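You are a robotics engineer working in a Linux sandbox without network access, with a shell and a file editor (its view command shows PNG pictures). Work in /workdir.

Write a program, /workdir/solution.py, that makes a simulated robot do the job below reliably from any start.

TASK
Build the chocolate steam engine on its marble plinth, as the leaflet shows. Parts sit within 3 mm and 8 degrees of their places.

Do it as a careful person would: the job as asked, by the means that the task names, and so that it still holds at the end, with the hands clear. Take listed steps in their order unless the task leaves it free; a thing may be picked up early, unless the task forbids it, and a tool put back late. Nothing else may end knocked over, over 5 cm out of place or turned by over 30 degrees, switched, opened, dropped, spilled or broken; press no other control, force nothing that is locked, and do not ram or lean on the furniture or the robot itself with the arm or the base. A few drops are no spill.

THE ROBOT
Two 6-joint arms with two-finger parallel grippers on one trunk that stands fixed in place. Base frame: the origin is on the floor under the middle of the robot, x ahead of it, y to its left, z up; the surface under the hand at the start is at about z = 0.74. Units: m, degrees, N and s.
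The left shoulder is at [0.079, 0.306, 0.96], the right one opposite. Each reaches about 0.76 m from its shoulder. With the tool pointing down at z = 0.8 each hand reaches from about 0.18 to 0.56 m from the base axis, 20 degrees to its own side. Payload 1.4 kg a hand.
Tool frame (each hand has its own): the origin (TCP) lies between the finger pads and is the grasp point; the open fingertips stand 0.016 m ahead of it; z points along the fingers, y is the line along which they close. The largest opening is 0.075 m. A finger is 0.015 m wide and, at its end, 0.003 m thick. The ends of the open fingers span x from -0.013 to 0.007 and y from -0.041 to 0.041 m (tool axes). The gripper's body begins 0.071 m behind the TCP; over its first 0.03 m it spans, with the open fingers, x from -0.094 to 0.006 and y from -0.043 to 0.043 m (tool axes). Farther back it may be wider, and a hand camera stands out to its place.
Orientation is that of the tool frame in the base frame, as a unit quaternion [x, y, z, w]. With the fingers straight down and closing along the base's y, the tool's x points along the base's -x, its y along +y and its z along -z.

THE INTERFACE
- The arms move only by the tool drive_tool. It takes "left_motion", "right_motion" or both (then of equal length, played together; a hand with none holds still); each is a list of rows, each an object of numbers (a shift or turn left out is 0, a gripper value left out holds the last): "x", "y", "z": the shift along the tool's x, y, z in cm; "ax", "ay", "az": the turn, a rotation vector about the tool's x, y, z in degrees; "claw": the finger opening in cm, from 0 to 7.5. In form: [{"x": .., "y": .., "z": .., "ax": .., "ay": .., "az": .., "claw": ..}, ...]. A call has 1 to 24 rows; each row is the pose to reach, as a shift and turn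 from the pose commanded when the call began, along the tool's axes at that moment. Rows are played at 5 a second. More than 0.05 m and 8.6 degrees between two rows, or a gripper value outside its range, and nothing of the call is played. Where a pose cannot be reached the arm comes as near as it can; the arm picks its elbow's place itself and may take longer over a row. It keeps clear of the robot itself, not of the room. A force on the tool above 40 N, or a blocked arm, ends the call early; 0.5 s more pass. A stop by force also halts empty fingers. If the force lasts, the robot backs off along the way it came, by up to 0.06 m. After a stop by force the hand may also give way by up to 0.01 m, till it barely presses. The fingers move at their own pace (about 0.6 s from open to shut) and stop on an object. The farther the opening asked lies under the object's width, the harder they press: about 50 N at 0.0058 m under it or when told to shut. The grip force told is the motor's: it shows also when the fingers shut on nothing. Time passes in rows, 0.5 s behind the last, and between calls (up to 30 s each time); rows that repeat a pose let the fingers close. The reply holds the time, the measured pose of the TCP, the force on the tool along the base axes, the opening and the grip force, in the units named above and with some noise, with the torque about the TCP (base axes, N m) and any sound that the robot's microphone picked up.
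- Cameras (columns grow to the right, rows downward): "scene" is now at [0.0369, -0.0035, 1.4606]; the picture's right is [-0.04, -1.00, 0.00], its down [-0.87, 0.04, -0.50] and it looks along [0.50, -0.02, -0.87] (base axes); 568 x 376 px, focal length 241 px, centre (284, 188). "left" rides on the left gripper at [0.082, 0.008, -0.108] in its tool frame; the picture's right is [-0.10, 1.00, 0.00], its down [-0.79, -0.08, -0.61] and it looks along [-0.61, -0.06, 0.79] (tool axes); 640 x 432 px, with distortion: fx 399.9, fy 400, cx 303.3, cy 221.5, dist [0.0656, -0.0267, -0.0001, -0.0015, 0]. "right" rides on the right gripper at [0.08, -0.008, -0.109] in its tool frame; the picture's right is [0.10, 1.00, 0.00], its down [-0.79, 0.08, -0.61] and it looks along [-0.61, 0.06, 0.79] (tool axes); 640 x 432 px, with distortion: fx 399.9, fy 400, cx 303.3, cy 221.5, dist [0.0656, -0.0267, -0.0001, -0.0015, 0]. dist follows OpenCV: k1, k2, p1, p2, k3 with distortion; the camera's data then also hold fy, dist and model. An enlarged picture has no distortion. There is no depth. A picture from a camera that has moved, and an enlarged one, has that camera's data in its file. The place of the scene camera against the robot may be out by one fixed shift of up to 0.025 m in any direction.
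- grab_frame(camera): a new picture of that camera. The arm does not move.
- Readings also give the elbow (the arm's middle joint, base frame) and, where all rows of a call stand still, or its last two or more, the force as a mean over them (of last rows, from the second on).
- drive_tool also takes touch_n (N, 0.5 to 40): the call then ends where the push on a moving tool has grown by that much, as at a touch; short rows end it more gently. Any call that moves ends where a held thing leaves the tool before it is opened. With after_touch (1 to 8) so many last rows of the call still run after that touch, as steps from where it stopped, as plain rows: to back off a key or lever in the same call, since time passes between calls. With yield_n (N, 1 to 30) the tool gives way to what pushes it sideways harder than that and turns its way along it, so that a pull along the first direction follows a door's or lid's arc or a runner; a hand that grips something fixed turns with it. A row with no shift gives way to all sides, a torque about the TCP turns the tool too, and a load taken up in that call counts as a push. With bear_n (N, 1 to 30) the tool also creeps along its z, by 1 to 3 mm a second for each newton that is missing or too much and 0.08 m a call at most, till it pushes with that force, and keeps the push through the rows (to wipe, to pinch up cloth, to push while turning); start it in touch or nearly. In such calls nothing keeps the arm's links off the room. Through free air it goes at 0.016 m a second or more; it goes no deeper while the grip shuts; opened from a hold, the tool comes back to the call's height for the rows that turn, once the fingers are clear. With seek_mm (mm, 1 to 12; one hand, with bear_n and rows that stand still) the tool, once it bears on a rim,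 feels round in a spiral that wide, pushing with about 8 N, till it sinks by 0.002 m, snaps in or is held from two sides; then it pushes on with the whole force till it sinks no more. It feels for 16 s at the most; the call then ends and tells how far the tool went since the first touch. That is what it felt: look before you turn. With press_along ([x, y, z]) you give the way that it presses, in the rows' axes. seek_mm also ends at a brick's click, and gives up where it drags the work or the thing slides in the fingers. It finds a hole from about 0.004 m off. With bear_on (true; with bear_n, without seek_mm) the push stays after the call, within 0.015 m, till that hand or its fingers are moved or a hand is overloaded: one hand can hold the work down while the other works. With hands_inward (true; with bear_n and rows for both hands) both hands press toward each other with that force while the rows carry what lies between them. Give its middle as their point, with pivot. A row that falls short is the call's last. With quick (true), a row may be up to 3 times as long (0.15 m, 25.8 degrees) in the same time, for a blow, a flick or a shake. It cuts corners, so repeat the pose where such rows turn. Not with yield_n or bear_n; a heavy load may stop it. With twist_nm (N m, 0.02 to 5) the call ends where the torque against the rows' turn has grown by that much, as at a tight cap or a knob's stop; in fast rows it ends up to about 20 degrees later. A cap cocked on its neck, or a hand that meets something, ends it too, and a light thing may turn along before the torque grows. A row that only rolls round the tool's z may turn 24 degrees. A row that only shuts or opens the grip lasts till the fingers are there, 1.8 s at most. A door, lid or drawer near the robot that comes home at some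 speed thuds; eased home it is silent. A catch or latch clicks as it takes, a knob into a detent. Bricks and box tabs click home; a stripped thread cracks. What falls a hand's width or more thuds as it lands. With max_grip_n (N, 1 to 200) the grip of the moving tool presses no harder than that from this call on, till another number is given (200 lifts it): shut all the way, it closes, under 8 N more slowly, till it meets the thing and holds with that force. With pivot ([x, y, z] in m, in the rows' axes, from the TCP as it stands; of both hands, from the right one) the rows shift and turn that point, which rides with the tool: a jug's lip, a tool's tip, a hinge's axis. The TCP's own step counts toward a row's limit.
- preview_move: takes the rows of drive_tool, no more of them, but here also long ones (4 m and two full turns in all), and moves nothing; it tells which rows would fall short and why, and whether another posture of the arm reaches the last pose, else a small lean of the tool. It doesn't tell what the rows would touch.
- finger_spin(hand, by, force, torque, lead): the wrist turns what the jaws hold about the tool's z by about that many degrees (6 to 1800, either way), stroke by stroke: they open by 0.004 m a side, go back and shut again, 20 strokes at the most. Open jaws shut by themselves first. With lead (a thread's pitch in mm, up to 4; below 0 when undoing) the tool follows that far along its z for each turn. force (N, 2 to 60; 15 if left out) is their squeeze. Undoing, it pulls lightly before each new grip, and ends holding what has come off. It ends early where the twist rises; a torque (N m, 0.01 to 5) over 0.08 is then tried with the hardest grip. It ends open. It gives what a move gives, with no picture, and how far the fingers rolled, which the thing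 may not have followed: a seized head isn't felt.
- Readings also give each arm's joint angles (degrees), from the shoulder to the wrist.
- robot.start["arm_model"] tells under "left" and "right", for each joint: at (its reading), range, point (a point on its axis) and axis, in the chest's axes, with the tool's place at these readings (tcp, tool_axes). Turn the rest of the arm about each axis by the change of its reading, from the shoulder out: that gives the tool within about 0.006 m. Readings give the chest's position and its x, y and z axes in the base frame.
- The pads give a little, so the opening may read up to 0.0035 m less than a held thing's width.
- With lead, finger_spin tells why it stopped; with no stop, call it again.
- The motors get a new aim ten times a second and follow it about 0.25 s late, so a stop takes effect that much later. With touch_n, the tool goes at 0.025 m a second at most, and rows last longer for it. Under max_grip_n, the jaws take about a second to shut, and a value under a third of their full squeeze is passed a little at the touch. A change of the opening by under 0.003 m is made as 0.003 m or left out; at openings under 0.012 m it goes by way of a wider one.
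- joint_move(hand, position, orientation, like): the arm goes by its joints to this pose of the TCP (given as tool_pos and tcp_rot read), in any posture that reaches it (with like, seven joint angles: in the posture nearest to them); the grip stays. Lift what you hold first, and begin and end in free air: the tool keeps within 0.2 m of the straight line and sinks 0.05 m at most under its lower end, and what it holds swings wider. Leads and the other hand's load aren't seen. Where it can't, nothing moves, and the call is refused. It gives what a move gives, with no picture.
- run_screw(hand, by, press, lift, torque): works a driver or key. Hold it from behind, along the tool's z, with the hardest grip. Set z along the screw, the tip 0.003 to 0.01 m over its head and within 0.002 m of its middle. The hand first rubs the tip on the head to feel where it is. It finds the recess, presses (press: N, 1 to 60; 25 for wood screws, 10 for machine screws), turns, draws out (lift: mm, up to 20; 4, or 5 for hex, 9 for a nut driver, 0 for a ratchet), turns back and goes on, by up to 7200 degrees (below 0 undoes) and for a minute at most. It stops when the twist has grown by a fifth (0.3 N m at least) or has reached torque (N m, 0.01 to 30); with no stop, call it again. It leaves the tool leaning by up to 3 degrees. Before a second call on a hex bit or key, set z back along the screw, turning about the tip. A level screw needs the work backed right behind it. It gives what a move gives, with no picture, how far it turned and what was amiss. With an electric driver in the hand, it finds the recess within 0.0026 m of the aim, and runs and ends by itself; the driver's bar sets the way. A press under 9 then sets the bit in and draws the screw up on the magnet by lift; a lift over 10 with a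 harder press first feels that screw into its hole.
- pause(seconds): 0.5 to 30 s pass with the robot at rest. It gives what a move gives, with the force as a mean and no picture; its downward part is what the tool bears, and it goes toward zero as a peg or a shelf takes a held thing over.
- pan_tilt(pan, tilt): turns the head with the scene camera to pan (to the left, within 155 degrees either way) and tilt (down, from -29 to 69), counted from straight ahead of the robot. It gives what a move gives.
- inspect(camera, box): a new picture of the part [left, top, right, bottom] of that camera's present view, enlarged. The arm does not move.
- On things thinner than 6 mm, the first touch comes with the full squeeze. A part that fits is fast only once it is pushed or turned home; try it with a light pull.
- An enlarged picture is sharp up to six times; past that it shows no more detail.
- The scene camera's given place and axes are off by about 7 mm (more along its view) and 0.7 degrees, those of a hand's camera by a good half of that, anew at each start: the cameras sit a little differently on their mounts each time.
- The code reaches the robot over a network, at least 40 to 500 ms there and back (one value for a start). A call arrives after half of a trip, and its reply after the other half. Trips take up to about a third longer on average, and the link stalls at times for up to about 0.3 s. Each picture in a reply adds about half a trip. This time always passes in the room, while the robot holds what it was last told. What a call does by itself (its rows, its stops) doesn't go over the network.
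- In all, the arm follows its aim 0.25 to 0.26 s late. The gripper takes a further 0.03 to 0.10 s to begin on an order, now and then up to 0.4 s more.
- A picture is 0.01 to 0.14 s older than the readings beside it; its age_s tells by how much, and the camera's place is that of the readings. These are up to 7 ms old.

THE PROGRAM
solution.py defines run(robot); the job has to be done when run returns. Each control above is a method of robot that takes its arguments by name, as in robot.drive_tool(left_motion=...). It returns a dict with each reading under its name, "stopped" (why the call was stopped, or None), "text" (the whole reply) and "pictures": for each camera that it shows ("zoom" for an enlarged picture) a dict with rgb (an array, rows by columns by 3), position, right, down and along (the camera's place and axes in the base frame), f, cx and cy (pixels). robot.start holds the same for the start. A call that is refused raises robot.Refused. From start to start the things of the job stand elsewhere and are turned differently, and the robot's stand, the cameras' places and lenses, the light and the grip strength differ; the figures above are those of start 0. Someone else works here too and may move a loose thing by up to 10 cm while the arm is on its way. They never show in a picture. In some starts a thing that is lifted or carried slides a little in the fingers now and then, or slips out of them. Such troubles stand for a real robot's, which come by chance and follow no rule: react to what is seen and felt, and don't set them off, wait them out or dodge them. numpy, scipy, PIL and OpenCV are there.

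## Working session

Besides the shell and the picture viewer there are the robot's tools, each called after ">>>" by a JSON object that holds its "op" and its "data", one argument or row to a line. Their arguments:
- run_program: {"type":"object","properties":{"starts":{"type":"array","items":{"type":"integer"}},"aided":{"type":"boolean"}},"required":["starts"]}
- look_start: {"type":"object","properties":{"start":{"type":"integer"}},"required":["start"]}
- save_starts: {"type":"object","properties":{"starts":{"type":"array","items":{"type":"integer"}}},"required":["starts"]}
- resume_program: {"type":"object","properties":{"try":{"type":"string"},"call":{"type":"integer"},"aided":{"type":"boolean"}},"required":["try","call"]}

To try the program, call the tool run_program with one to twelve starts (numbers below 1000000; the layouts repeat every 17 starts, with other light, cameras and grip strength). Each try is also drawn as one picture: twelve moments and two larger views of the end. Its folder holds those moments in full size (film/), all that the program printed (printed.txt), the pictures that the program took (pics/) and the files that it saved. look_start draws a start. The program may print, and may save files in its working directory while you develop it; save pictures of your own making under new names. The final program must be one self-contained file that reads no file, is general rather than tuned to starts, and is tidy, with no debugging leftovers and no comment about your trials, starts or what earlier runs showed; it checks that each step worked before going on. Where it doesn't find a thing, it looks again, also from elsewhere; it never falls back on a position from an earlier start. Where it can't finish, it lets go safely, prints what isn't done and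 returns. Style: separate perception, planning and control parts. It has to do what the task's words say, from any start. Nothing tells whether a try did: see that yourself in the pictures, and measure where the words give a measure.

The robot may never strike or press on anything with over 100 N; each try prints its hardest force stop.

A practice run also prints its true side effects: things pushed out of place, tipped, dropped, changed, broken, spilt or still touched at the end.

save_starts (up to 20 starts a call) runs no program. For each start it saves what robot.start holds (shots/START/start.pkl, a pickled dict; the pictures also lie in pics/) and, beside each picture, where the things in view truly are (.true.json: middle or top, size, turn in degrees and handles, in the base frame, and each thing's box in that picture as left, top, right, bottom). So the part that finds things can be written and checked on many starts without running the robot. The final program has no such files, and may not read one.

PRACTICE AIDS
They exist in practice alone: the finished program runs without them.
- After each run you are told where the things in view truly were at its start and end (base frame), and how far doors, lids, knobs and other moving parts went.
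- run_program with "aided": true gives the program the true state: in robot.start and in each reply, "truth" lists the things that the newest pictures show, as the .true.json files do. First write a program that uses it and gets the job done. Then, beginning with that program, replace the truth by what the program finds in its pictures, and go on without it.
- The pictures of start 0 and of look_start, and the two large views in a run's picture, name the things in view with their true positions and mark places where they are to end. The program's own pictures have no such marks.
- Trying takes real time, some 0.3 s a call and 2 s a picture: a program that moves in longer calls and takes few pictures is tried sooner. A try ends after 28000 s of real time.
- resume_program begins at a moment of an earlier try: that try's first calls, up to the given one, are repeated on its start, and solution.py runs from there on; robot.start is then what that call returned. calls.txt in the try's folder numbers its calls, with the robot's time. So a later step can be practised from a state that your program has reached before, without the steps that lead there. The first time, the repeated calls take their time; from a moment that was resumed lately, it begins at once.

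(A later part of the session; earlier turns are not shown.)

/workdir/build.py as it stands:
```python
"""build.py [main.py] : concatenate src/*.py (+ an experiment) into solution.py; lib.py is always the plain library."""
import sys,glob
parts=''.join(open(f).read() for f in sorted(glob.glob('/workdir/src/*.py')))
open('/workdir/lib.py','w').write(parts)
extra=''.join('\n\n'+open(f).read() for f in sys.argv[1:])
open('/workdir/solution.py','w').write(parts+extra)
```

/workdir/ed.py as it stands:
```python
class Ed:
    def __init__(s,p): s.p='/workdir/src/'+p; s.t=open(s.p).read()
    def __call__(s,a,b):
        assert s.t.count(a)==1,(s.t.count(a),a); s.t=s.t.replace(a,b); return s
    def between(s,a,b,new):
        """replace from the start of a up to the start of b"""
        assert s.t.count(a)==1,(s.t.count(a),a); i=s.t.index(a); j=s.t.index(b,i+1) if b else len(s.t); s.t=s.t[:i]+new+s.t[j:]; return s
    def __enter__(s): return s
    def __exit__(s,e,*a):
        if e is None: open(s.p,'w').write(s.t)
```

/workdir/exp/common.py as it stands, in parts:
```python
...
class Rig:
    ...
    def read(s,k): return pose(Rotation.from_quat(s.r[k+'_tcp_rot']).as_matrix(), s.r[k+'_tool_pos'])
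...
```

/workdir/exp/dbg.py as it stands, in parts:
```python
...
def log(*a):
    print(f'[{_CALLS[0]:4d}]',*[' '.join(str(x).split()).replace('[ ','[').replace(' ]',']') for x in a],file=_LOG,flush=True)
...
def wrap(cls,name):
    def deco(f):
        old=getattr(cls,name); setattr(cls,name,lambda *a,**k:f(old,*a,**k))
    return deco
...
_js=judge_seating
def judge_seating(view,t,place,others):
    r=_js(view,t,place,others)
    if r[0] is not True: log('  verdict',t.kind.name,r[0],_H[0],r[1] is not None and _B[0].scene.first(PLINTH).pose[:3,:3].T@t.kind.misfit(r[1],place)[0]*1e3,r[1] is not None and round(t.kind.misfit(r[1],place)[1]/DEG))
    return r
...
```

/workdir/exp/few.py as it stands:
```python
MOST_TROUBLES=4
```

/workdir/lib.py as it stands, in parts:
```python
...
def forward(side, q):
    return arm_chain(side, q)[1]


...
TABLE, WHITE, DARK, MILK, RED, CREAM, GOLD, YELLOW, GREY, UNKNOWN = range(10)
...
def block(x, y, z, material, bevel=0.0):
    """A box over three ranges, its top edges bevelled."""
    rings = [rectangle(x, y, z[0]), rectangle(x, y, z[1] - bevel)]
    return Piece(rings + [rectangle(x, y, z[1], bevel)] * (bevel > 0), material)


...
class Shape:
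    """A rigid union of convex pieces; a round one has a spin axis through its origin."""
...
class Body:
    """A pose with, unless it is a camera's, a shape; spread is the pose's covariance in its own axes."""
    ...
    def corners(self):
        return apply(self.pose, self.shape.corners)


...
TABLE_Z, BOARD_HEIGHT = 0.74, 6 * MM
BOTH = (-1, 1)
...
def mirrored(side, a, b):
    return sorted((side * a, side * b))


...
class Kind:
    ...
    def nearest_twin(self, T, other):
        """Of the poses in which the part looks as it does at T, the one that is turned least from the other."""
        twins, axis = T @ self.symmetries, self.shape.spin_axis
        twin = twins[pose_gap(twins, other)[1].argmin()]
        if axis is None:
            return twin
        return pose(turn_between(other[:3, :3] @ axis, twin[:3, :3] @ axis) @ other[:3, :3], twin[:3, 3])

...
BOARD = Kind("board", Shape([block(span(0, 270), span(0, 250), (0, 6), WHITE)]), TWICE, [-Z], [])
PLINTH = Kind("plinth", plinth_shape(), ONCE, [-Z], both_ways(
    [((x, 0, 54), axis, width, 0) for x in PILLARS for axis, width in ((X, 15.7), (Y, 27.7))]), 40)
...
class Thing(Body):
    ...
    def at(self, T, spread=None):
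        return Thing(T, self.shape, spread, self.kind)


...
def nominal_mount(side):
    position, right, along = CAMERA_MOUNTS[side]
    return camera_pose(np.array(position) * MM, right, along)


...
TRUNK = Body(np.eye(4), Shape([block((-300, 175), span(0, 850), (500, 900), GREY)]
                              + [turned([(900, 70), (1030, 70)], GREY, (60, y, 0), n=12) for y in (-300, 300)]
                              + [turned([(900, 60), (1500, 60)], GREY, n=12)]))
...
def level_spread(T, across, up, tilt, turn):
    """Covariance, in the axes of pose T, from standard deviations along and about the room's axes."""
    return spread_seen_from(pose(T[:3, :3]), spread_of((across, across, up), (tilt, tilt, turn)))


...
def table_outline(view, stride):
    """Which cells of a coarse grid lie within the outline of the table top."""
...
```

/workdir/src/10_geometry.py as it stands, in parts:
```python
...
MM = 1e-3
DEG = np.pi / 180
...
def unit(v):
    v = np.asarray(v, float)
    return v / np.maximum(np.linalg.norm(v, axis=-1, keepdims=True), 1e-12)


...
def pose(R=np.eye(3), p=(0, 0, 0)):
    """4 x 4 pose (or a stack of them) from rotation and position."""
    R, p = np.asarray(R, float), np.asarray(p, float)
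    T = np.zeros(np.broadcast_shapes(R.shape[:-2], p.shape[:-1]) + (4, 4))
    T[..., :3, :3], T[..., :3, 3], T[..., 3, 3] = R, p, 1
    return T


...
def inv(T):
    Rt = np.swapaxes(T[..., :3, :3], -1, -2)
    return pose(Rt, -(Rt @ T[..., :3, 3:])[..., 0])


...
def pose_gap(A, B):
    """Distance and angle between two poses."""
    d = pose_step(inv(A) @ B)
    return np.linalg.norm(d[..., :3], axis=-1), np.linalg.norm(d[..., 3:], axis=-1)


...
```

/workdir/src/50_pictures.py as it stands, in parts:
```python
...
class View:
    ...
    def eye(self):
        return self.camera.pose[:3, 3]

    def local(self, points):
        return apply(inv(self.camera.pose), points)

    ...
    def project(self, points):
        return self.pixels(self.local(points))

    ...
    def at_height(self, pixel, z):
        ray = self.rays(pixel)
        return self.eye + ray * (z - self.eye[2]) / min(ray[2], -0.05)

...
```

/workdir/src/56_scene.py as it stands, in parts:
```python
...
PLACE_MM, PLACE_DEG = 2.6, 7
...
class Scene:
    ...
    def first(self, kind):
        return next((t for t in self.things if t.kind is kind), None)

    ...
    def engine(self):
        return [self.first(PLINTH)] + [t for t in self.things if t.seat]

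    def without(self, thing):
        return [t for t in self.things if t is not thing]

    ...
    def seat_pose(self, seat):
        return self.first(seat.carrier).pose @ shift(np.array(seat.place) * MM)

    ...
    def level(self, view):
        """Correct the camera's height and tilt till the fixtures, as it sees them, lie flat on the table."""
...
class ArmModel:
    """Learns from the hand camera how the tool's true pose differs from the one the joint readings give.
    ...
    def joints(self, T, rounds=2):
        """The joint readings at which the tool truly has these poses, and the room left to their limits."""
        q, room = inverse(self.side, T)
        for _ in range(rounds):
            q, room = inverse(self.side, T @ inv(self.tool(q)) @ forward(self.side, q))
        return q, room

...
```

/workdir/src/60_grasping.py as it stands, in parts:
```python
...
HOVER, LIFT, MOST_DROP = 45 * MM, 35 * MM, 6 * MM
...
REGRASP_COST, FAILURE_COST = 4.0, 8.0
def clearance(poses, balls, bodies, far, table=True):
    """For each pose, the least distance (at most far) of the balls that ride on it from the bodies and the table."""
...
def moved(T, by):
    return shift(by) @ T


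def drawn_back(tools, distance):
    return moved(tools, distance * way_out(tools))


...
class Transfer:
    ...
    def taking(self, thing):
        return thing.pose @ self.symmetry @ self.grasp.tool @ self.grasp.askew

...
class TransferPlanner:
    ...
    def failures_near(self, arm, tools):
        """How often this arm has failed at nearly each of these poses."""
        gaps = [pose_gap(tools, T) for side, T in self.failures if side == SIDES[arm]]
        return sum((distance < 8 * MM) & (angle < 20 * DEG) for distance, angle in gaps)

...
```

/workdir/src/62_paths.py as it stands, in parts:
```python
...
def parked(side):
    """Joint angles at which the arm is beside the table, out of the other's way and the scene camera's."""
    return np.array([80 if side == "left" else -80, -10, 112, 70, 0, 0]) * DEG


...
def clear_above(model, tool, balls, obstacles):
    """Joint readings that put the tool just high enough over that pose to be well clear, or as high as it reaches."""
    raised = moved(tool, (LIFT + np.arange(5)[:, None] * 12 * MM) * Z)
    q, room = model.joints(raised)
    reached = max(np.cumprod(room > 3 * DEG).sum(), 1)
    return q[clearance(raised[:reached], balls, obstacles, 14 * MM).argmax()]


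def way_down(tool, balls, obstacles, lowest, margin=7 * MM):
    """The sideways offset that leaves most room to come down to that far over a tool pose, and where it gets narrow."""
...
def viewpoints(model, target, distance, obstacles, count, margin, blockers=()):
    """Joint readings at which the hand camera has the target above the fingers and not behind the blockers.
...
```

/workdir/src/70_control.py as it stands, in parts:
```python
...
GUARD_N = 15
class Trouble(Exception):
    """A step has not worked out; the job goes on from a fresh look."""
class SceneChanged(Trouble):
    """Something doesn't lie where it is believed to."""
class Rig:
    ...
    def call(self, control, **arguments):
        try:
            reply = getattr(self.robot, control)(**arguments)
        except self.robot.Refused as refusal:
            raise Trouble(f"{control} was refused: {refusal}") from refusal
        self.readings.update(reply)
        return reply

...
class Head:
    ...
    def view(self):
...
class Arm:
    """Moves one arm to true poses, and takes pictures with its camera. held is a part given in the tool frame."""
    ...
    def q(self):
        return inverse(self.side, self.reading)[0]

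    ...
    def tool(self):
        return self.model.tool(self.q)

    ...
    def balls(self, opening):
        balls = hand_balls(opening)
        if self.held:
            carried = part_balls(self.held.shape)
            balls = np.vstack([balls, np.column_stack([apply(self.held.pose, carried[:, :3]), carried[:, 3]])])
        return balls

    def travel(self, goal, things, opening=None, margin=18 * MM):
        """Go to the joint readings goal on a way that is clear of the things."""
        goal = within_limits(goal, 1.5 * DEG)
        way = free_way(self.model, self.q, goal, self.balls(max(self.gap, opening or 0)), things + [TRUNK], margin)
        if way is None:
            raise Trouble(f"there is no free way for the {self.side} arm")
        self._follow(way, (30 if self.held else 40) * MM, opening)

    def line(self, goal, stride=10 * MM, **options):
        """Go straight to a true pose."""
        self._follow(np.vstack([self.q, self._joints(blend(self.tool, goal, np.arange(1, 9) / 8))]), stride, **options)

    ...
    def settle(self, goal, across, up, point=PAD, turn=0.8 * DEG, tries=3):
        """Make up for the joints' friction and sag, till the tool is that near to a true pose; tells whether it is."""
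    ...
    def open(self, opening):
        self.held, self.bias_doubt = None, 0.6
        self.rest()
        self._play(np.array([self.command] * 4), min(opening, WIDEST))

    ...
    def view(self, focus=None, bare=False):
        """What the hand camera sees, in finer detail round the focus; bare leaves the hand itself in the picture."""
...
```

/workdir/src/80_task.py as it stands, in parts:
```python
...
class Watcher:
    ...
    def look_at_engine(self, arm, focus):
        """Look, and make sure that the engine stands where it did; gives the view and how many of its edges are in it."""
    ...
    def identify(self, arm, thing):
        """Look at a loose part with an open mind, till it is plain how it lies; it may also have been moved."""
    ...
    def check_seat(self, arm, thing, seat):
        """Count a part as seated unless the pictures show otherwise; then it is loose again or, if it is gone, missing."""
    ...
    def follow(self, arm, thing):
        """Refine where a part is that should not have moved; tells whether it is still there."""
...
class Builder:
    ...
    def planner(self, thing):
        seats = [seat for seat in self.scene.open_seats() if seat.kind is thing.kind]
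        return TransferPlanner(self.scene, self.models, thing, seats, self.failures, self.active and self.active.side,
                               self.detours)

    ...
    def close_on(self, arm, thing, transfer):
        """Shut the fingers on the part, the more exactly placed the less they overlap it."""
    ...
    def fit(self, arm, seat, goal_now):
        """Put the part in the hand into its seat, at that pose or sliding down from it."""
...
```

```bash
cd /workdir && sed -n '1,20p;138,180p' runs/021_start10/log.txt | cut -c1-130; echo; sed -n '/^\[ 455\]/,/^\[ 490\]/p' runs/021_start15/log.txt | cut -c1-130 | head -40;  grep -h -A22 "NARROW.* 53 10" runs/021_start1/log.txt runs/021_start16/log.txt | grep -E "line|NARROW" | cut -c1-100
```

```text
[   3] mount True [-4.2 1.8 -7.2 -0.1 -0.2 -0.3]
[   6] mount True [0.2 0.4 -1.4 -0.1 0.1 -0.1]
[   7] travel l q=[80 -10 112 70 0 0] miss [-1.1 -0.7 0.2] 0.4
[   8] travel r q=[-80 -10 112 70 0 0] miss [-0.7 -0.1 -0.5] 0.2
[  17] SURVEY1 missing []
[  19] travel l q=[-40 46 57 68 12 53] miss [1.3 1.2 0.7] 0.3
[  22] look2 d=19.7mm 2.0deg sup 0.66 plin:0.53/377 cab:0.52/144 
[  23] travel l q=[-25 37 74 57 -9 -69] miss [1.1 0.1 -0.4] 0.3
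[  26] look3 d=4.0mm 1.0deg sup 0.93  
[  28] travel l q=[-36 9 138 -12 2 103] miss [1.1 -0.3 0.8] 0.1
[  31] look4 d=0.0mm 0.0deg sup 0.00 NO FIT 
[  31] TROUBLE the engine is not where it was
[  32] line miss [-1.2 0. -1.4] 0.5 F=[1. 0. -1.]
[  34] travel l q=[80 -10 112 70 0 0] miss [-1.1 -1.8 -1.] 0.5
[  42] ENGINE moved 59.5
[  42] FORGOT []
[  42] SURVEY5 missing []
[  44] travel l q=[-38 56 39 74 7 72] miss [3.1 1.5 0.8] 0.2
[  47] look6 d=2.1mm 0.1deg sup 0.78 cab:0.11/45 
[  49] travel l q=[-26 52 49 70 -10 -68] miss [0.1 -0.5 0.4] 0.4
[ 257] identified footplate [-1.5 1. 0.3] 0.2 views 1
[ 257] PLAN footplate (349,-13,740) 0^ yaw60 -> l cost 2.4/1 w54 seat3 (534,-9,819) 15v yaw-93 from (347,-15,759) 15v yaw60 0s
[ 258] travel l q=[-58 53 72 64 12 62] miss [-1.2 0.7 -0.3] 0.4
[ 261] look46 d=0.5mm 0.1deg sup 0.40 plin:0.17/114 
[ 261] identified footplate [-1.4 0.5 1.5] 0.9 views 1
[ 262] line miss [0.1 -0. -0.7] 0.3 F=[-0. -1. -0.]
[ 265] look47 d=0.4mm 0.0deg sup 0.93  
[ 266] line miss [0.4 -1.5 1.4] 0.2 F=[-2. 1. 1.]
[ 268] settle True n=2 to [-0. 0.5 0.4] 0.2
[ 271] look48 d=0.1mm 0.0deg sup 0.96  
[ 274] CLOSE gap 52.9 F 24.9 moved [-1.1 -0.4 0.5]
[ 275] line miss [-0.5 0.5 -0.4] 0.2 F=[1. -1. -2.]
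[ 278] look49 d=0.3mm 0.1deg sup 0.58 plin:0.49/70 held 0.99/322 [-1. 0. -0. 0.1 -0. 0.1]
[ 278] PLAN footplate in hand -> l cost 1.5/0 w54 seat3 (534,-8,818) 15v yaw-93 0s
[ 280] travel l q=[-24 68 31 77 -15 -112] miss [1.9 -2.3 2.1] 0.8
[ 283] look50 d=2.5mm 0.2deg sup 0.76  held 0.98/322 [-0. -0. 0. -0.1 -0. -0.]
[ 283] engine edges 46.0
[ 284] travel l q=[-26 52 63 62 -15 -114] miss [6. -3.5 8.] 1.5
[ 287] look51 d=5.8mm 1.4deg sup 0.79  held 0.97/290 [0. 0. -0. 0.1 0. 0.]
[ 288] travel l q=[-24 68 32 77 -15 -112] miss [4.4 -1.5 10.] 2.4
[ 289] line miss [-2.9 2. -7.1] 1.4 F=[-8. 2. -2.]
[ 289] TROUBLE something is in the way of the footplate
[ 290] line miss [-0.6 0.8 -0.3] 0.2 F=[4. -1. -1.]
[ 290] PLAN footplate in hand -> l cost 1.8/0 w54 seat3 (534,-8,818) 15v yaw-93 0s
[ 291] travel l q=[-24 69 30 78 -15 -111] miss [-0.7 -0.1 -0.4] 0.5
[ 294] look52 d=0.8mm 0.1deg sup 0.75  held 0.97/319 [-0. 0. 0. -0.1 -0. 0.]
[ 294] engine edges 45.0
[ 295] travel l q=[-26 51 63 61 -14 -114] miss [6.6 -3. 7.4] 1.0
[ 298] look53 d=4.5mm 1.0deg sup 0.79  held 0.97/287 [-0. 0. -0. 0.2 0. 0.]
[ 299] travel l q=[-24 68 31 77 -15 -112] miss [0.8 -1.2 3.2] 1.1
[ 300] line miss [-4.7 2.2 -10.2] 1.4 F=[-1. 1. -1.]
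[ 300] TROUBLE something is in the way of the footplate
[ 301] line miss [-0.5 0.6 5.2] 0.1 F=[5. -2. -2.]
[ 301] PLAN footplate in hand -> l cost 1.8/0 w54 seat3 (534,-8,818) 15v yaw-93 0s
[ 302] travel l q=[-24 69 29 79 -15 -111] miss [-1.5 0.7 -3.8] 0.7
[ 305] look54 d=1.5mm 0.1deg sup 0.75  held 0.98/319 [0. -0. 0. -0.1 -0.1 -0.]
[ 305] engine edges 45.0
[ 306] travel l q=[-26 51 63 62 -15 -113] miss [5. -3.4 7.7] 1.1
[ 309] look55 d=5.5mm 1.1deg sup 0.80  held 0.97/288 [0. 0. -0. 0.2 0.1 0.]
[ 310] travel l q=[-24 69 30 78 -15 -111] miss [1.2 -0.7 4.8] 1.3
[ 311] line miss [-4.7 2.7 -13.6] 1.9 F=[-1. -1. -0.]
[ 311] TROUBLE something is in the way of the footplate
[ 313] travel l q=[-57 54 73 63 12 63] miss [-1.3 1.6 -1.4] 0.7

[ 455] look82 d=0.5mm 0.1deg sup 0.94  held 0.81/144 [0. -0. 0. 0. -0. 0.]
[ 457] settle True n=2 to [-0.1 -0.5 0.8] 0.2
[ 460] look83 d=0.4mm 0.1deg sup 0.93  held 0.83/143 [0. -0. 0. 0. 0.1 0.]
[ 461] line miss [-0.5 1.2 -0.8] 0.2 F=[1. 1. -1.]
[ 464] look84 d=0.8mm 0.1deg sup 0.79 foot:0.19/41 held 0.72/138 [0.1 0. -0. -0.1 0. -0.2]
[ 464] LOWERED True [0.4 0.5 0.6] 0.3
[ 467] line miss [-1. -0.5 -2.5] 0.6 F=[-5. -2. -1.]
[ 470] look85 d=0.9mm 0.2deg sup 0.91  
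[ 470] SEATED True cab [0.2 -0.4 -0.] 0.5
[ 470] PLAN lamp (611,-420,746) 1^ yaw-0 -> r cost 6.9/1 w16 table (291,16,759) 15v yaw-120 from (611,-417,765) 15v yaw-75 1s
[ 471] travel r q=[-4 64 48 62 -15 -110] miss [0.7 -0.5 0.6] 0.4
[ 474] look86 d=1.9mm 0.7deg sup 0.94  
[ 474] identified lamp [-2.2 3. -0.3] 1.6 views 1
[ 475] line miss [1.2 0. 0.4] 0.3 F=[2. -0. -0.]
[ 478] look87 d=0.4mm 0.2deg sup 0.95  
[ 479] line miss [-0.3 -0.1 -0.2] 0.2 F=[-1. 0. 1.]
[ 482] look88 d=0.4mm 0.1deg sup 0.96  
[ 483] settle True n=1 to [-0.4 -0.2 -0.5] 0.3
[ 486] CLOSE gap 15.5 F 7.5 moved [0. 1.2 0.9]
[ 487] line miss [-1.2 0.3 0.5] 0.0 F=[1. 0. -1.]
[ 490] look89 d=0.6mm 0.1deg sup 0.97  held 0.77/83 [-0.6 -0.1 -2.6 -0. -2.3 0.]
[ 366] NARROW [-1.4 -1.4 0.] 53 10
[ 367] line miss [0.4 1.7 -0.1] 0.3 F=[2. -1. -1.]
[ 373] line miss [1.1 -1.1 -0.] 0.0 F=[-1. 0. -0.]
[ 374] line miss [0.2 0.3 -0.7] 0.2 F=[-0. 0. 0.]
[ 375] line miss [-0. 0.2 0.8] 0.1 F=[-0. 0. 1.]
[ 376] line miss [0.3 -0.1 0.1] 0.1 F=[-0. 1. 0.]
[ 377] line miss [0.2 -0.2 0.1] 0.2 F=[1. 1. -0.]
[ 378] line miss [-0.2 -0. -0.5] 0.0 F=[-1. -2. 1.]
[ 379] line miss [-0.4 -0.2 0.4] 0.1 F=[-0. -0. 0.]
[ 380] line miss [0.6 -0.5 0.1] 0.3 F=[0. -0. -0.]
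[ 381] line miss [-0. -0.3 -0.6] 0.3 F=[-0. -1. -1.]
[ 388] line miss [-1. -0.1 -0.4] 0.3 F=[-0. -1. 2.]
[ 394] line miss [-1. 0.8 -0.9] 0.3 F=[-1. 2. -1.]
[ 463] NARROW [-0. -2. 0.] 53 10
[ 464] line miss [-0.7 1.1 0.6] 0.3 F=[-1. -0. -0.]
[ 469] line miss [-0.7 -0.3 -1.5] 0.0 F=[-1. -0. -0.]
[ 470] line miss [-0.6 -0.5 -1.1] 0.1 F=[2. 1. 0.]
[ 471] line miss [0.7 0.9 1.1] 0.1 F=[1. 1. -1.]
[ 472] line miss [-0. -0.8 -0.1] 0.4 F=[0. -0. 0.]
[ 473] line miss [-1. 0.1 1.] 0.1 F=[-2. -1. -0.]
[ 474] line miss [-1.2 -1.4 -0.7] 0.3 F=[0. 1. 1.]
[ 475] line miss [-0.4 -0.3 2.5] 0.1 F=[0. 2. -1.]
[ 476] line miss [0.9 1. 4.] 0.1 F=[1. 0. -0.]
[ 477] line miss [-0.8 -1.3 -0.1] 0.2 F=[-1. -0. -1.]
[ 484] line miss [-0.6 0.2 -2.3] 0.1 F=[0. -1. -1.]
[ 492] line miss [0. 0.5 0.8] 0.2 F=[1. 1. -0.]
```

```bash
cd /workdir && sed -n '305,313p' runs/021_start10/calls.txt | cut -c1-220; cat > solution.py <<'E'
import numpy as np
def run(robot):
    def show(n,r): print(n,r['t'],r['left_tool_pos'],r['left_joint angles'],r['left_ft_force'])
    show('start',robot.start); print(robot.start['text'][:700])
    for k in range(4): show('pause',robot.pause(seconds=0.5))
    show('still',robot.drive_tool(left_motion=[{}]*4))
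E
```

```text
305 491.9 s inspect
306 494.1 s drive_tool
307 495.4 s pause
308 495.9 s inspect
309 496.4 s inspect
310 498.6 s drive_tool
311 501.0 s drive_tool
312 506.0 s drive_tool
313 510.7 s drive_tool
```

>>> {"op": "resume_program", "data": {
  "try": "021_start10",
  "call": 311
}}

```text
start 10: the program ran to its end; ended at 508 s after 5 calls; force stops 0; side effects: loco footplate is still touched; picture: runs/022_start10/film.png
truly, at the start (base frame, m): marble track plinth middle [0.482, 0.037, 0.774], turned -93.0 degrees; chocolate wheelset middle [0.37, 0.12, 0.757], turned 48.0 degrees; chocolate wheelset middle [0.519, 0.424, 0.763], turned 0.0 degrees; chocolate wheelset middle [0.28, 0.4, 0.757], turned 148.0 degrees; chocolate footplate middle [0.634, 0.207, 0.755], turned 86.0 degrees; chocolate boiler middle [0.742, 0.397, 0.768], turned -53.0 degrees; chocolate funnel middle [0.476, -0.438, 0.751], turned -167.0 degrees; steam dome middle [0.27, -0.232, 0.751], turned -17.0 degrees; sand dome middle [0.354, -0.159, 0.748], turned 162.0 degrees; chocolate lamp middle [0.638, -0.099, 0.75], turned -14.0 degrees; chocolate cab middle [0.812, -0.222, 0.768], turned 149.0 degrees; cab roof middle [0.336, 0.513, 0.749], turned -173.0 degrees; coal bunker middle [0.622, -0.02, 0.752], turned 108.0 degrees; coal truffle middle [0.506, -0.258, 0.758], turned 139.0 degrees; coal truffle middle [0.599, -0.241, 0.758], turned 107.0 degrees; parts board middle [0.55, 0.323, 0.745], turned -86.0 degrees
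truly, at the end (base frame, m): marble track plinth middle [0.523, -0.004, 0.774], turned -92.0 degrees; chocolate wheelset middle [0.521, -0.06, 0.782], turned 88.0 degrees; chocolate wheelset middle [0.525, 0.052, 0.782], turned 88.0 degrees; chocolate wheelset middle [0.524, 0.004, 0.782], turned 89.0 degrees; chocolate footplate middle [0.528, -0.003, 0.835], turned -92.0 degrees; chocolate boiler middle [0.742, 0.397, 0.768], turned -53.0 degrees; chocolate funnel middle [0.476, -0.438, 0.751], turned -167.0 degrees; steam dome middle [0.27, -0.232, 0.751], turned -17.0 degrees; sand dome middle [0.354, -0.159, 0.748], turned 162.0 degrees; chocolate cab middle [0.812, -0.222, 0.768], turned 149.0 degrees; cab roof middle [0.336, 0.513, 0.749], turned -173.0 degrees; coal bunker middle [0.622, -0.02, 0.752], turned 108.0 degrees; coal truffle middle [0.506, -0.258, 0.758], turned 139.0 degrees; coal truffle middle [0.599, -0.241, 0.758], turned 107.0 degrees; leaflet middle [0.82, 0.064, 0.873], turned -83.0 degrees; parts board middle [0.52, -0.284, 0.743], turned -88.0 degrees
start 501.0 [0.5304, 0.0022, 0.8433] [23.8, 67.6, 0.0, 35.1, 72.6, 75.0, 111.5] [-1.9, 0.5, -1.3]
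t: 501.0
left_tool_pos: [0.5304, 0.0022, 0.8433]
left_tcp_rot: [-0.682, 0.718, -0.087, -0.105]
left_ft_force: [-1.9, 0.5, -1.3]
left_wrist_torque: [0.01, -0.01, 0.02]
left_finger_gap: 0.0529
left_grasp_force: 25.2
left_joint angles: [23.8, 67.6, 0.0, 35.1, 72.6, 75.0, 111.5]
left_elbow: [0.3021, 0.1931, 1.0611]
right_tool_pos: [0.0967, -0.5116, 0.9845]
right_tcp_rot: [0.642, 0.764, -0.046, 0.054]
right_ft_force: [0.3, -0.2, 0.6]
right_wrist_torque: [0.03, 0.0, -0.04]
right_finger_gap: 0.0564
right_grasp_force: 0.1
right_joint angles: [-80.2, -10.4, 0.0, 112.1, 70.2, 90.0, 0.0]
right_elbow: [0.0549, -0.2731, 1.2199]
left joints allow a turn about the tool's z of: [10.0, 0.0]
chest position: [
pause 502.3 [0.5304, 0.0022, 0.8433] [23.8, 67.6, 0.0, 35.1, 72.6, 75.0, 111.5] [-1.2, 1.5, -1.4]
pause 503.7 [0.5304, 0.0022, 0.8433] [23.8, 67.6, 0.0, 35.1, 72.6, 75.0, 111.5] [-0.9, 0.0, -1.5]
pause 505.0 [0.5304, 0.0022, 0.8432] [23.8, 67.6, 0.0, 35.1, 72.6, 75.0, 111.5] [-1.3, -0.1, -0.7]
pause 506.4 [0.5304, 0.0022, 0.8432] [23.8, 67.6, 0.0, 35.1, 72.6, 75.0, 111.5] [-1.5, 0.7, -2.2]
still 508.0 [0.5304, 0.0022, 0.8432] [23.8, 67.6, 0.0, 35.1, 72.6, 75.0, 111.5] [-0.9, 1.3, -1.7]
```

>>> {"op": "resume_program", "data": {
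  "try": "021_start10",
  "call": 306
}}

```text
start 10: the program ran to its end; ended at 501 s after 5 calls; force stops 0; side effects: loco footplate is still touched; picture: runs/023_start10/film.png
truly, at the start (base frame, m): marble track plinth middle [0.482, 0.037, 0.774], turned -93.0 degrees; chocolate wheelset middle [0.37, 0.12, 0.757], turned 48.0 degrees; chocolate wheelset middle [0.519, 0.424, 0.763], turned 0.0 degrees; chocolate wheelset middle [0.28, 0.4, 0.757], turned 148.0 degrees; chocolate footplate middle [0.634, 0.207, 0.755], turned 86.0 degrees; chocolate boiler middle [0.742, 0.397, 0.768], turned -53.0 degrees; chocolate funnel middle [0.476, -0.438, 0.751], turned -167.0 degrees; steam dome middle [0.27, -0.232, 0.751], turned -17.0 degrees; sand dome middle [0.354, -0.159, 0.748], turned 162.0 degrees; chocolate lamp middle [0.638, -0.099, 0.75], turned -14.0 degrees; chocolate cab middle [0.812, -0.222, 0.768], turned 149.0 degrees; cab roof middle [0.336, 0.513, 0.749], turned -173.0 degrees; coal bunker middle [0.622, -0.02, 0.752], turned 108.0 degrees; coal truffle middle [0.506, -0.258, 0.758], turned 139.0 degrees; coal truffle middle [0.599, -0.241, 0.758], turned 107.0 degrees; parts board middle [0.55, 0.323, 0.745], turned -86.0 degrees
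truly, at the end (base frame, m): marble track plinth middle [0.523, -0.004, 0.774], turned -92.0 degrees; chocolate wheelset middle [0.525, 0.052, 0.782], turned 88.0 degrees; chocolate wheelset middle [0.524, 0.004, 0.782], turned 89.0 degrees; chocolate footplate middle [0.479, 0.002, 0.846], turned -92.0 degrees; chocolate boiler middle [0.742, 0.397, 0.768], turned -53.0 degrees; chocolate funnel middle [0.476, -0.438, 0.751], turned -167.0 degrees; steam dome middle [0.27, -0.232, 0.751], turned -17.0 degrees; sand dome middle [0.354, -0.159, 0.748], turned 162.0 degrees; chocolate cab middle [0.812, -0.222, 0.768], turned 149.0 degrees; cab roof middle [0.336, 0.513, 0.749], turned -173.0 degrees; coal bunker middle [0.622, -0.02, 0.752], turned 108.0 degrees; coal truffle middle [0.506, -0.258, 0.758], turned 139.0 degrees; coal truffle middle [0.599, -0.241, 0.758], turned 107.0 degrees; parts board middle [0.52, -0.284, 0.743], turned -88.0 degrees; leaflet middle [0.82, 0.064, 0.873], turned -83.0 degrees; parts board middle [0.55, 0.323, 0.745], turned -86.0 degrees
start 494.1 [0.4761, 0.009, 0.8488] [25.7, 51.2, 0.0, 64.9, 60.9, 75.0, 113.4] [-3.4, 1.4, -3.1]
t: 494.1
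left_tool_pos: [0.4761, 0.009, 0.8488]
left_tcp_rot: [-0.684, 0.717, -0.07, -0.114]
left_ft_force: [-3.4, 1.4, -3.1]
left_wrist_torque: [-0.02, -0.03, 0.01]
left_finger_gap: 0.0529
left_grasp_force: 25.2
left_joint angles: [25.7, 51.2, 0.0, 64.9, 60.9, 75.0, 113.4]
left_elbow: [0.2631, 0.2021, 1.1261]
right_tool_pos: [0.0967, -0.5115, 0.9845]
right_tcp_rot: [0.642, 0.764, -0.046, 0.054]
right_ft_force: [0.3, -0.3, 0.6]
right_wrist_torque: [0.03, 0.0, -0.04]
right_finger_gap: 0.0564
right_grasp_force: 0.1
right_joint angles: [-80.2, -10.4, 0.0, 112.1, 70.2, 90.0, 0.0]
right_elbow: [0.0549, -0.2731, 1.2199]
left joints allow a turn about the tool's z of: [60.0, 0.0]
chest position: [0
pause 495.4 [0.4792, 0.0078, 0.8521] [25.7, 51.2, 0.0, 64.2, 60.9, 75.0, 113.4] [-1.9, 0.5, -3.0]
pause 496.8 [0.4793, 0.0077, 0.8523] [25.7, 51.1, 0.0, 64.2, 60.9, 75.0, 113.4] [-2.5, 0.8, -2.1]
pause 498.2 [0.4794, 0.0076, 0.8525] [25.7, 51.1, 0.0, 64.2, 60.9, 75.0, 113.4] [-1.9, 0.6, -2.7]
pause 499.6 [0.4799, 0.0072, 0.8538] [25.7, 51.0, 0.0, 64.2, 60.9, 75.0, 113.4] [-0.4, 1.3, -2.6]
still 501.2 [0.48, 0.0072, 0.854] [25.7, 51.0, 0.0, 64.2, 60.9, 75.0, 113.4] [-0.7, 0.6, -1.6]
```

```bash
cd /workdir && cp -r src old/src_c8 && head -30 src/10_geometry.py && cat > tmp/e.py <<'E'
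exec(open('/workdir/ed.py').read())
with Ed('10_geometry.py') as R:
    R("import functools\n","import contextlib\nimport functools\n")
with Ed('50_pictures.py') as R:
    R('''    def at_height(self, pixel, z):
        ray = self.rays(pixel)
        return self.eye + ray * (z - self.eye[2]) / min(ray[2], -0.05)
''','''    def at_height(self, pixels, z):
        rays = self.rays(pixels)
        return self.eye + rays * (z - self.eye[2]) / np.minimum(rays[..., 2:], -0.05)
''')
    R('''        pixels = self.project(body.corners)
        return self.local(body.centre)[2] > 0 and (pixels.max(0) > 0).all() and (pixels.min(0) < self.size).all()
''','''        local = self.local(body.corners)
        pixels = self.pixels(local)
        return local[:, 2].max() > 0.01 and (pixels.max(0) > 0).all() and (pixels.min(0) < self.size).all()
''')
with Ed('56_scene.py') as R:
    R('''    """The things known to lie on the table or to sit on the engine."""

    def __init__(self):
        self.things = []
''','''    """The things known to lie on the table or to sit on the engine, and the bounds of the room that the arms have."""

    def __init__(self):
        self.things, self.bounds = [], [TRUNK]

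    @property
    def obstacles(self):
        return self.things + self.bounds
''')
    R('''    def relocate_engine(self, view):''','''    def fence(self, view):
        """Put walls along both ends of the table, as anything may stand beyond them."""
        pixels = 8 * np.argwhere(table_outline(view, 8))[:, ::-1] + 4
        for side in BOTH:
            end = np.max(side * view.at_height(pixels, TABLE_Z)[:, 1], initial=0.55) / MM
            self.bounds.append(Body(np.eye(4), Shape([block((0, 1000), mirrored(side, end + 30, end + 400), (0, 1600), GREY)])))

    def relocate_engine(self, view):''')
    R('''def judge_seating(view, thing, place, others):
    """Whether a picture shows a part in its place (True), not there (False), or leaves it open (None).

    Also gives the pose in which it shows the part, if it does.
    """
    place = thing.kind.nearest_twin(place, thing.pose)
    home = thing.at(place, level_spread(place, 1.2 * MM, 0.3 * MM, 0.7 * DEG, 1.5 * DEG))
''','''def judge_seating(view, scene, thing, seat):
    """Whether a picture shows a part in its seat (True), not there (False), or leaves it open (None).

    Also gives the pose in which it shows the part, if it does.
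    """
    place, others = thing.kind.nearest_twin(scene.seat_pose(seat), thing.pose), scene.without(thing)
    home = thing.at(place, level_spread(place, 1.2 * MM, 0.3 * MM, 0.7 * DEG, 1.5 * DEG))
''')
    R('''    return bool(np.linalg.norm(offset) < PLACE_MM * MM and angle < PLACE_DEG * DEG), home.pose
''','''    aside = np.linalg.norm(offset[:2]) / max(PLACE_MM, seat.play + 1)
    return bool(np.hypot(aside, max(offset[2], 0) / PLACE_MM) < MM and angle < PLACE_DEG * DEG), home.pose
''')
with Ed('60_grasping.py') as R:
    R("REGRASP_COST, FAILURE_COST = 4.0, 8.0\n","REGRASP_COST, FAILURE_COST, BLIND_COST = 4.0, 3.0, 3.5\nTO_CAMERA = nominal_mount(\"left\")[:3, 3] * (1, 0, 1)\nLINE_OF_SIGHT = np.column_stack([np.linspace(0.2, 0.85, 14)[:, None] * TO_CAMERA, np.zeros(14)])\n")
    R('''            sight = tools[:, :3, :3] @ unit(nominal_mount("left")[:3, 3] * (1, 0, 1))
            tight = self.pose[:3, :3] @ self.seat.tight
            return cost + 2 * np.maximum(1 - sight[:, 2] / 0.6, 0) ** 2 + 8 * np.sum(np.cross(tools[:, :3, 1], tight) ** 2, 1)
''','''            low_camera = np.maximum(1 - tools[:, 2, :3] @ unit(TO_CAMERA) / 0.55, 0)
            uncentred = np.cross(tools[:, :3, 1], self.pose[:3, :3] @ self.seat.tight)
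            return cost + 4.5 * low_camera ** 2 + 8 * np.sum(uncentred ** 2, 1)
''')
    R("FAILURE_COST * planner.failures_near(arm, tools)\n","FAILURE_COST * planner.failures_near(arm, tools) ** 2\n        cost += BLIND_COST * np.minimum(1 - clearance(tools, LINE_OF_SIGHT, planner.obstacles, 6 * MM, False) / (6 * MM), 1)\n")
    R("if t.kind is not BOARD] + [TRUNK]","if t.kind is not BOARD] + scene.bounds")
with Ed('62_paths.py') as R:
    R('''    """Joint angles at which the arm is beside the table, out of the other's way and the scene camera's."""
    return np.array([80 if side == "left" else -80, -10, 112, 70, 0, 0]) * DEG
''','''    """Joint angles at which the hand is high over its shoulder, out of the other's way and the scene camera's."""
    return np.array([38 if side == "left" else -38, -30, 90, 80, 0, 0]) * DEG
''')
    R('''def viewpoints(model, target, distance, obstacles, count, margin, blockers=()):
    """Joint readings at which the hand camera has the target above the fingers and not behind the blockers.
''','''def viewpoints(model, obstacles, target, distance, count, margin, blockers=()):
    """Joint readings at which the hand camera has the target above the fingers and not behind the blockers.
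''')
    R("viewpoints(model, target, distance + 0.04, obstacles, count, margin, blockers)","viewpoints(model, obstacles, target, distance + 0.04, count, margin, blockers)")
with Ed('64_sliding.py') as R:
    R("scene.without(plinth) + [TRUNK]","scene.without(plinth) + scene.bounds")
with Ed('70_control.py') as R:
    R('''    def __init__(self, rig, side):
        self.rig, self.side, self.model = rig, side, ArmModel(side)
''','''    def __init__(self, rig, scene, side):
        self.rig, self.scene, self.side, self.model = rig, scene, side, ArmModel(side)
''')
    R('''        if free:
            wanted, got = forward(self.side, q[-1]), self.reading
''','''        wanted = forward(self.side, q[-1])
        if pose_gap(self.reading, wanted)[0] > 4 * MM:
            self.rig.call("pause", seconds=1)
        if free:
            got = self.reading
''')
    R('''        progress = np.r_[0, np.cumsum(np.maximum(distance / stride, angle / (7 * DEG)) + 1e-9)]
''','''        turn = np.maximum(angle, 1.3 * np.abs(np.diff(q[:, :3], axis=0)).max(1))
        progress = np.r_[0, np.cumsum(np.maximum(distance / stride, turn / (7 * DEG)) + 1e-9)]
''')
    R('''    def travel(self, goal, things, opening=None, margin=18 * MM):
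        """Go to the joint readings goal on a way that is clear of the things."""
''','''    def travel(self, goal, opening=None, margin=18 * MM):
        """Go to the joint readings goal on a way that is clear of everything."""
''')
    R("things + [TRUNK], margin)","self.scene.obstacles, margin)")
    R('''        count = int(pose_gap(self.tool, goal)[0] / (5 * MM)) + 1''','''        count = int(pose_gap(self.tool, goal)[0] / (4 * MM)) + 1''')
    R("[0][2] < -3.3 * MM","[0][2] < -4.5 * MM")
with Ed('80_task.py') as R:
    R('''            start, things = arm.q, self.scene.things
            tools = moved(arm.tool, np.outer(BOTH, 45 * MM * self.scene.first(PLINTH).pose[:3, 1]))
            goals, room = arm.model.joints(tools)
            for goal in goals[(room > 0) & (clearance(tools, arm.balls(arm.gap), things, 12 * MM) > 10 * MM)]:
                arm.travel(goal, things)
                self.look_at_engine(arm, focus)
            arm.travel(start, things)
''','''            start, tools = arm.q, moved(arm.tool, np.outer(BOTH, 45 * MM * self.scene.first(PLINTH).pose[:3, 1]))
            goals, room = arm.model.joints(tools)
            clear = clearance(tools, arm.balls(arm.gap), self.scene.obstacles, 12 * MM) > 10 * MM
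            for goal in goals[(room > 0) & clear]:
                arm.travel(goal)
                self.look_at_engine(arm, focus)
            arm.travel(start)

    def visit(self, arm, target, distance, count, margin, blockers=()):
        """Bring the hand camera to that many places in turn from which it sees the target."""
        for goal in viewpoints(arm.model, self.scene.obstacles, target, distance, count, margin, blockers):
            arm.travel(goal, margin=margin - 12 * MM)
            yield
''')
    R('''        things = self.scene.things
        for goal in viewpoints(arm.model, thing.centre, 0.23, things + [TRUNK], 3, 45 * MM, self.scene.without(thing)):
            arm.travel(goal, things, margin=30 * MM)
            yield''','''        for _ in self.visit(arm, thing.centre, 0.23, 3, 45 * MM, self.scene.without(thing)):
            yield''')
    R('''        things = self.scene.things
        for goal in viewpoints(arm.model, thing.centre, 0.23, things + [TRUNK], 1, 45 * MM, self.scene.without(thing)):
            arm.travel(goal, things, margin=30 * MM)
        self.identify(arm, thing)''','''        next(self.visit(arm, thing.centre, 0.23, 1, 45 * MM, self.scene.without(thing)), None)
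        self.identify(arm, thing)''')
    R("judge_seating(view, thing, self.scene.seat_pose(seat), self.scene.without(thing))","judge_seating(view, self.scene, thing, seat)")
    R('''        for goal in viewpoints(arm.model, target, 0.28, self.scene.things + [TRUNK], 3, 50 * MM):
            arm.travel(goal, self.scene.things, margin=40 * MM)
''','''        for _ in self.visit(arm, target, 0.28, 3, 50 * MM):
''')
    R("judge_seating(view, thing, self.scene.seat_pose(thing.seat), self.scene.without(thing))","judge_seating(view, self.scene, thing, thing.seat)")
    R("            self.scene.level(view)\n","            self.scene.level(view)\n            self.scene.fence(view)\n")
    R('''        for goal in viewpoints(arm.model, target, 0.28, self.scene.things + [TRUNK], 3, 70 * MM):
            arm.travel(goal, self.scene.things, margin=60 * MM)
''','''        for _ in self.visit(arm, target, 0.28, 3, 70 * MM):
''')
    R('''            for goal in viewpoints(arm.model, target, 0.3, self.scene.things + [TRUNK], 1, 70 * MM):
                arm.travel(goal, self.scene.things, margin=60 * MM)
''','''            for _ in self.visit(arm, target, 0.3, 1, 70 * MM):
''')
    R("Arm(rig, side) for","Arm(rig, self.scene, side) for")
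    R("arm.travel(parked(arm.side), self.scene.things, margin=30 * MM)","arm.travel(parked(arm.side), margin=30 * MM)")
    R("[0], self.scene.things, transfer.grasp.opening)\n        for distance","[0], transfer.grasp.opening)\n        for distance")
    R("[0], self.scene.things, 0)","[0], 0)")
    R("[0], self.scene.things, transfer.grasp.opening)","[0], transfer.grasp.opening)")
    R('''    def count_detour(self, kind):''','''    @contextlib.contextmanager
    def attempt(self, arm, tool):
        """If what is done with the tool at that pose fails, later plans are to shun it."""
        try:
            yield
        except Trouble:
            self.failures.append((arm.side, tool))
            raise

    def count_detour(self, kind):''')
    R('''            self.failures.append((arm.side, tool))
            arm.open(transfer.grasp.opening)
''','''            arm.open(transfer.grasp.opening)
''')
    R('''        for distance, leeway in ((0.6 * HOVER, 2 * MM), (0, 1 * MM)):
            goal = drawn_back(transfer.taking(thing), distance)
            arm.line(goal, touch_n=GUARD_N)
            arm.settle(goal, leeway, leeway)
            if not self.watcher.follow(arm, thing):
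                raise SceneChanged(f"the {thing.kind.name} has moved")
        self.close_on(arm, thing, transfer)
''','''        with self.attempt(arm, transfer.taking(thing)):
            for distance, leeway in ((0.6 * HOVER, 2 * MM), (0, 1 * MM)):
                goal = drawn_back(transfer.taking(thing), distance)
                arm.line(goal, touch_n=GUARD_N)
                arm.settle(goal, leeway, leeway)
                if not self.watcher.follow(arm, thing):
                    raise SceneChanged(f"the {thing.kind.name} has moved")
            self.close_on(arm, thing, transfer)
''')
    R('''            if transfer is None:
                raise Trouble(f"the {thing.kind.name} is out of reach")
''','''            if transfer is None:
                for seat in self.planner(thing).seats:
                    if pose_gap(thing.pose, self.scene.seat_pose(seat))[0] < 8 * MM:
                        return self.watcher.check_seat(arm, thing, seat)
                raise Trouble(f"the {thing.kind.name} is out of reach")
''')
    R("arm.travel(clear_above(arm.model, tool, arm.balls(arm.gap), self.scene.things), self.scene.things)","arm.travel(clear_above(arm.model, tool, arm.balls(arm.gap), self.scene.things))")
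    R("[0][2] < -7 * MM","[0][2] < -9 * MM")
    R("way_down(tool, arm.balls(arm.gap), self.scene.things, height)","way_down(tool, arm.balls(arm.gap), self.scene.without(self.scene.first(PLINTH)), height)")
    R('''        self.failures.append((arm.side, goal() @ inv(arm.held.pose)))
        raise Trouble''','''        self.failures.append((arm.side, arm.tool))
        raise Trouble''')
    R('''        self.failures.append((arm.side, arm.tool))
        raise Trouble''','''        self.failures.append((arm.side, goal() @ inv(arm.held.pose)))
        raise Trouble''')
    R("            self.failures.append((arm.side, self.origin @ grasp.tool))\n","            self.failures += 2 * [(arm.side, self.origin @ grasp.tool)]\n")
    R('''            self.fit(arm, transfer.seat, transfer.goal)
''','''            with self.attempt(arm, transfer.goal @ grasp.tool):
                self.fit(arm, transfer.seat, transfer.goal)
''')
    R('''        if arm and arm.tool[2, 3] < TABLE_Z + 0.2:
''','''        if arm and arm.tool[2, 3] < TABLE_Z + 0.2:
            arm.bias_doubt = 0.7
''')
    R('''            except Trouble as trouble:
                print(f"Trouble: {trouble}.")
                pending''','''            except (Trouble, ValueError, LookupError) as trouble:
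                print(f"Trouble: {trouble}.")
                pending''')
E
python3 tmp/e.py && sed -i 's/def judge_seating(view,t,place,others):/def judge_seating(view,scene,t,seat):/; s/    r=_js(view,t,place,others)/    r=_js(view,scene,t,seat); place=scene.seat_pose(seat)/' exp/dbg.py && cat >> exp/dbg.py <<'E'
def _guard(old,self,*a):
    try: return old(self,*a)
    except Trouble: raise
    except Exception: log('CRASH',traceback.format_exc()); raise
wrap(Builder,'advance')(_guard); wrap(Builder,'recover')(_guard)
@wrap(Scene,'fence')
def _(old,self,v): old(self,v); log('FENCE',[np.abs(b.corners[:,1]).min().round(2) for b in self.bounds[1:]])
E
echo "MOST_TROUBLES=8" > exp/few.py; python3 build.py exp/dbg.py exp/few.py && ./dry.sh "[1,2,4,7,23,0,3,5,9]" "[8,10,14,15,16,11,12,13]"
```

```text
import functools
import itertools
from dataclasses import dataclass, field

import cv2
import numpy as np
from scipy.optimize import least_squares, linprog
from scipy.spatial.transform import Rotation

MM = 1e-3
DEG = np.pi / 180
X, Y, Z = np.eye(3)


# ======================================================================================
# Geometry
# ======================================================================================

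def unit(v):
    v = np.asarray(v, float)
    return v / np.maximum(np.linalg.norm(v, axis=-1, keepdims=True), 1e-12)


def rot(vector):
    """Rotation matrix (or a stack of them) of a rotation vector."""
    return Rotation.from_rotvec(np.reshape(vector, (-1, 3))).as_matrix().reshape(np.shape(vector) + (3,))


def rotvec(R):
    return Rotation.from_matrix(np.reshape(R, (-1, 3, 3))).as_rotvec().reshape(np.shape(R)[:-1])
1 whee:l0 whee:l0 whee:l0 foot:l1 boil:l11(6s)>r0 bunk:r2 cab:l4 lamp:l9(13s) funn:r5 stea:r8 sand:r3 truf:l3 truf:l3 roof:l1 30s
2 whee:l1 whee:l0 whee:l0 foot:l10 boil:l0 bunk:r16>l0 cab:l1 lamp:r1 funn:r1 stea:r12(5s)>r5 sand:l2 truf:r27(27s)>l3 truf:r25 roof:l5 51s
4 whee:r15(8s) whee:l16(8s) whee:l11 foot:l15>l11 boil:l4 bunk:r12(9s)>l2 cab:r8>l4 lamp:r11 funn:l5 stea:l6 sand:l6 truf:r11>l7 truf:l6 roof:l6 40s
7 whee:l0 whee:l3 whee:l5 foot:l6 boil:l20(19s)>r1 bunk:r11 cab:l16(8s)>l2 lamp:r1 funn:r1 stea:r5 sand:l2 truf:r15(9s) truf:FAIL[0/0,6/1373] roof:l15(6s) 55s
23 whee:l0 whee:l1 whee:l2 foot:l1 boil:l0 bunk:r5 cab:l4 lamp:r1 funn:r1 stea:r2 sand:r12(5s)>l4 truf:r10 truf:r10(17s)>l8 roof:l12 36s
Traceback (most recent call last):
  File "<string>", line 3, in <module>
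    for s in [1,2,4,7,23,0,3,5,9]: dry(s,None)
                                   ~~~^^^^^^^^
  File "/workdir/sim.py", line 15, in dry
    sc,models=state_of(s); out=[]; T0=time.time()
              ~~~~~~~~^^^
  File "/workdir/sim.py", line 4, in state_of
    if isinstance(f,int): f=(sorted(glob.glob(f'runs/01[7-9]_start{f}/state0*.pkl')+glob.glob(f'runs/02*_start{f}/state0*.pkl'))[2:3] or sorted(glob.glob(f'runs/*_start{f}/state.pkl')))[0]
                            ~~~~~~~~~~~~~~~~~~~~~~~~~~~~~~~~~~~~~~~~~~~~~~~~~~~~~~~~~~~~~~~~~~~~~~~~~~~~~~~~~~~~~~~~~~~~~~~~~~~~~~~~~~~~~~~~~~~~~~~~~~~~~~~~~~~~~~~~~~~~~~~~~~~~~~~~~~~~~^^^
IndexError: list index out of range
8 whee:l6>l0 whee:l0 whee:l0 foot:l11>l1 boil:l11(6s)>l0 bunk:r5>l0 cab:l0 lamp:r12(92s)>l6 funn:l0 stea:l1 sand:l3 truf:l3 truf:l3 roof:l1 116s
10 whee:l0 whee:l2 whee:r0 foot:l13(6s)>l2 boil:l8(16s) bunk:r9 cab:r37(8s)>r1 lamp:r8>l1 funn:r8>l1 stea:l5 sand:l2 truf:r3 truf:r5 roof:l6 44s
14 whee:l0 whee:l0 whee:l6>l0 foot:l2 boil:l0 bunk:l1 cab:r5 lamp:r6>l1 funn:l1 stea:l1 sand:l6 truf:r4 truf:l5 roof:l10 16s
15 whee:l0 whee:l4 whee:r0 foot:l3 boil:r11(8s) bunk:r1 cab:r0 lamp:r6>l1 funn:r1 stea:r14(5s)>l5 truf:r3 truf:r13 roof:r2 21s
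16 whee:l4 whee:l10(6s)>l5 whee:l0 foot:l8>l3 boil:l6 bunk:r1 cab:r2 lamp:FAIL[6631/9050,0/2225] funn:r17(9s)>l9 stea:r8 sand:r3 truf:r4 truf:l4 roof:FAIL[0/0,975/1314] 40s
Traceback (most recent call last):
  File "<string>", line 3, in <module>
    for s in [8,10,14,15,16,11,12,13]: dry(s,None)
                                       ~~~^^^^^^^^
  File "/workdir/sim.py", line 15, in dry
    sc,models=state_of(s); out=[]; T0=time.time()
              ~~~~~~~~^^^
  File "/workdir/sim.py", line 4, in state_of
    if isinstance(f,int): f=(sorted(glob.glob(f'runs/01[7-9]_start{f}/state0*.pkl')+glob.glob(f'runs/02*_start{f}/state0*.pkl'))[2:3] or sorted(glob.glob(f'runs/*_start{f}/state.pkl')))[0]
                            ~~~~~~~~~~~~~~~~~~~~~~~~~~~~~~~~~~~~~~~~~~~~~~~~~~~~~~~~~~~~~~~~~~~~~~~~~~~~~~~~~~~~~~~~~~~~~~~~~~~~~~~~~~~~~~~~~~~~~~~~~~~~~~~~~~~~~~~~~~~~~~~~~~~~~~~~~~~~~^^^
IndexError: list index out of range
```

```bash
cd /workdir && cat > tmp/e.py <<'E'
exec(open('/workdir/ed.py').read())
with Ed('56_scene.py') as R:
    R('''        pixels = 8 * np.argwhere(table_outline(view, 8))[:, ::-1] + 4
        for side in BOTH:
            end = np.max(side * view.at_height(pixels, TABLE_Z)[:, 1], initial=0.55) / MM
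            self.bounds.append(Body(np.eye(4), Shape([block((0, 1000), mirrored(side, end + 30, end + 400), (0, 1600), GREY)])))
''','''        across = view.at_height(8 * np.argwhere(table_outline(view, 8))[:, ::-1] + 4, TABLE_Z)[:, 1] / MM
        walls = [block((0, 1000), mirrored(s, np.max(s * across, initial=550) + 30, 3000), (0, 1600), GREY) for s in BOTH]
        self.bounds = [TRUNK] + [Body(np.eye(4), Shape([wall])) for wall in walls]
''')
E
python3 tmp/e.py; grep -n "def distance" -A25 src/30_solids.py | head -70; python3 build.py exp/dbg.py exp/few.py
```

```text
99:    def distance(self, points, far):
100-        """Signed distance of points from the shape, never overstated, and cut off at far (one value a point)."""
101-        result = np.array(far, float)
102-        near = np.flatnonzero(np.maximum(self.low - points, points - self.high).max(1) < far)
103-        for piece in self.pieces if len(near) else ():
104-            to_box = np.maximum(piece.low - points[near], points[near] - piece.high)
105-            to_box = np.linalg.norm(np.maximum(to_box, 0), axis=1) + np.minimum(to_box.max(1), 0)
106-            close = to_box < result[near]
107-            index = near[close]
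108-            to_faces = (points[index] @ piece.normals.T - piece.offsets).max(1, initial=-1.0)
109-            result[index] = np.minimum(result[index], np.maximum(to_faces, to_box[close]))
110-        return result
111-
112-    @functools.cache
113-    def surface_points(self, spacing):
114-        """Points about that far apart along the shape's edges."""
115-        share = np.linspace(0, 1, int(2 * self.radius / spacing) + 2)[:, None, None]
116-        points = (self.edge_ends[:, 0] * share + self.edge_ends[:, 1] * (1 - share)).reshape(-1, 3)
117-        return points[np.unique(np.round(points / spacing), axis=0, return_index=True)[1]]
118-
119-
120-def spread_of(shift_sd, turn_sd):
121-    """Covariance of a pose step from its standard deviations (one or three for each)."""
122-    return np.diag(np.concatenate([np.broadcast_to(shift_sd, 3), np.broadcast_to(turn_sd, 3)]) ** 2)
123-
124-
```

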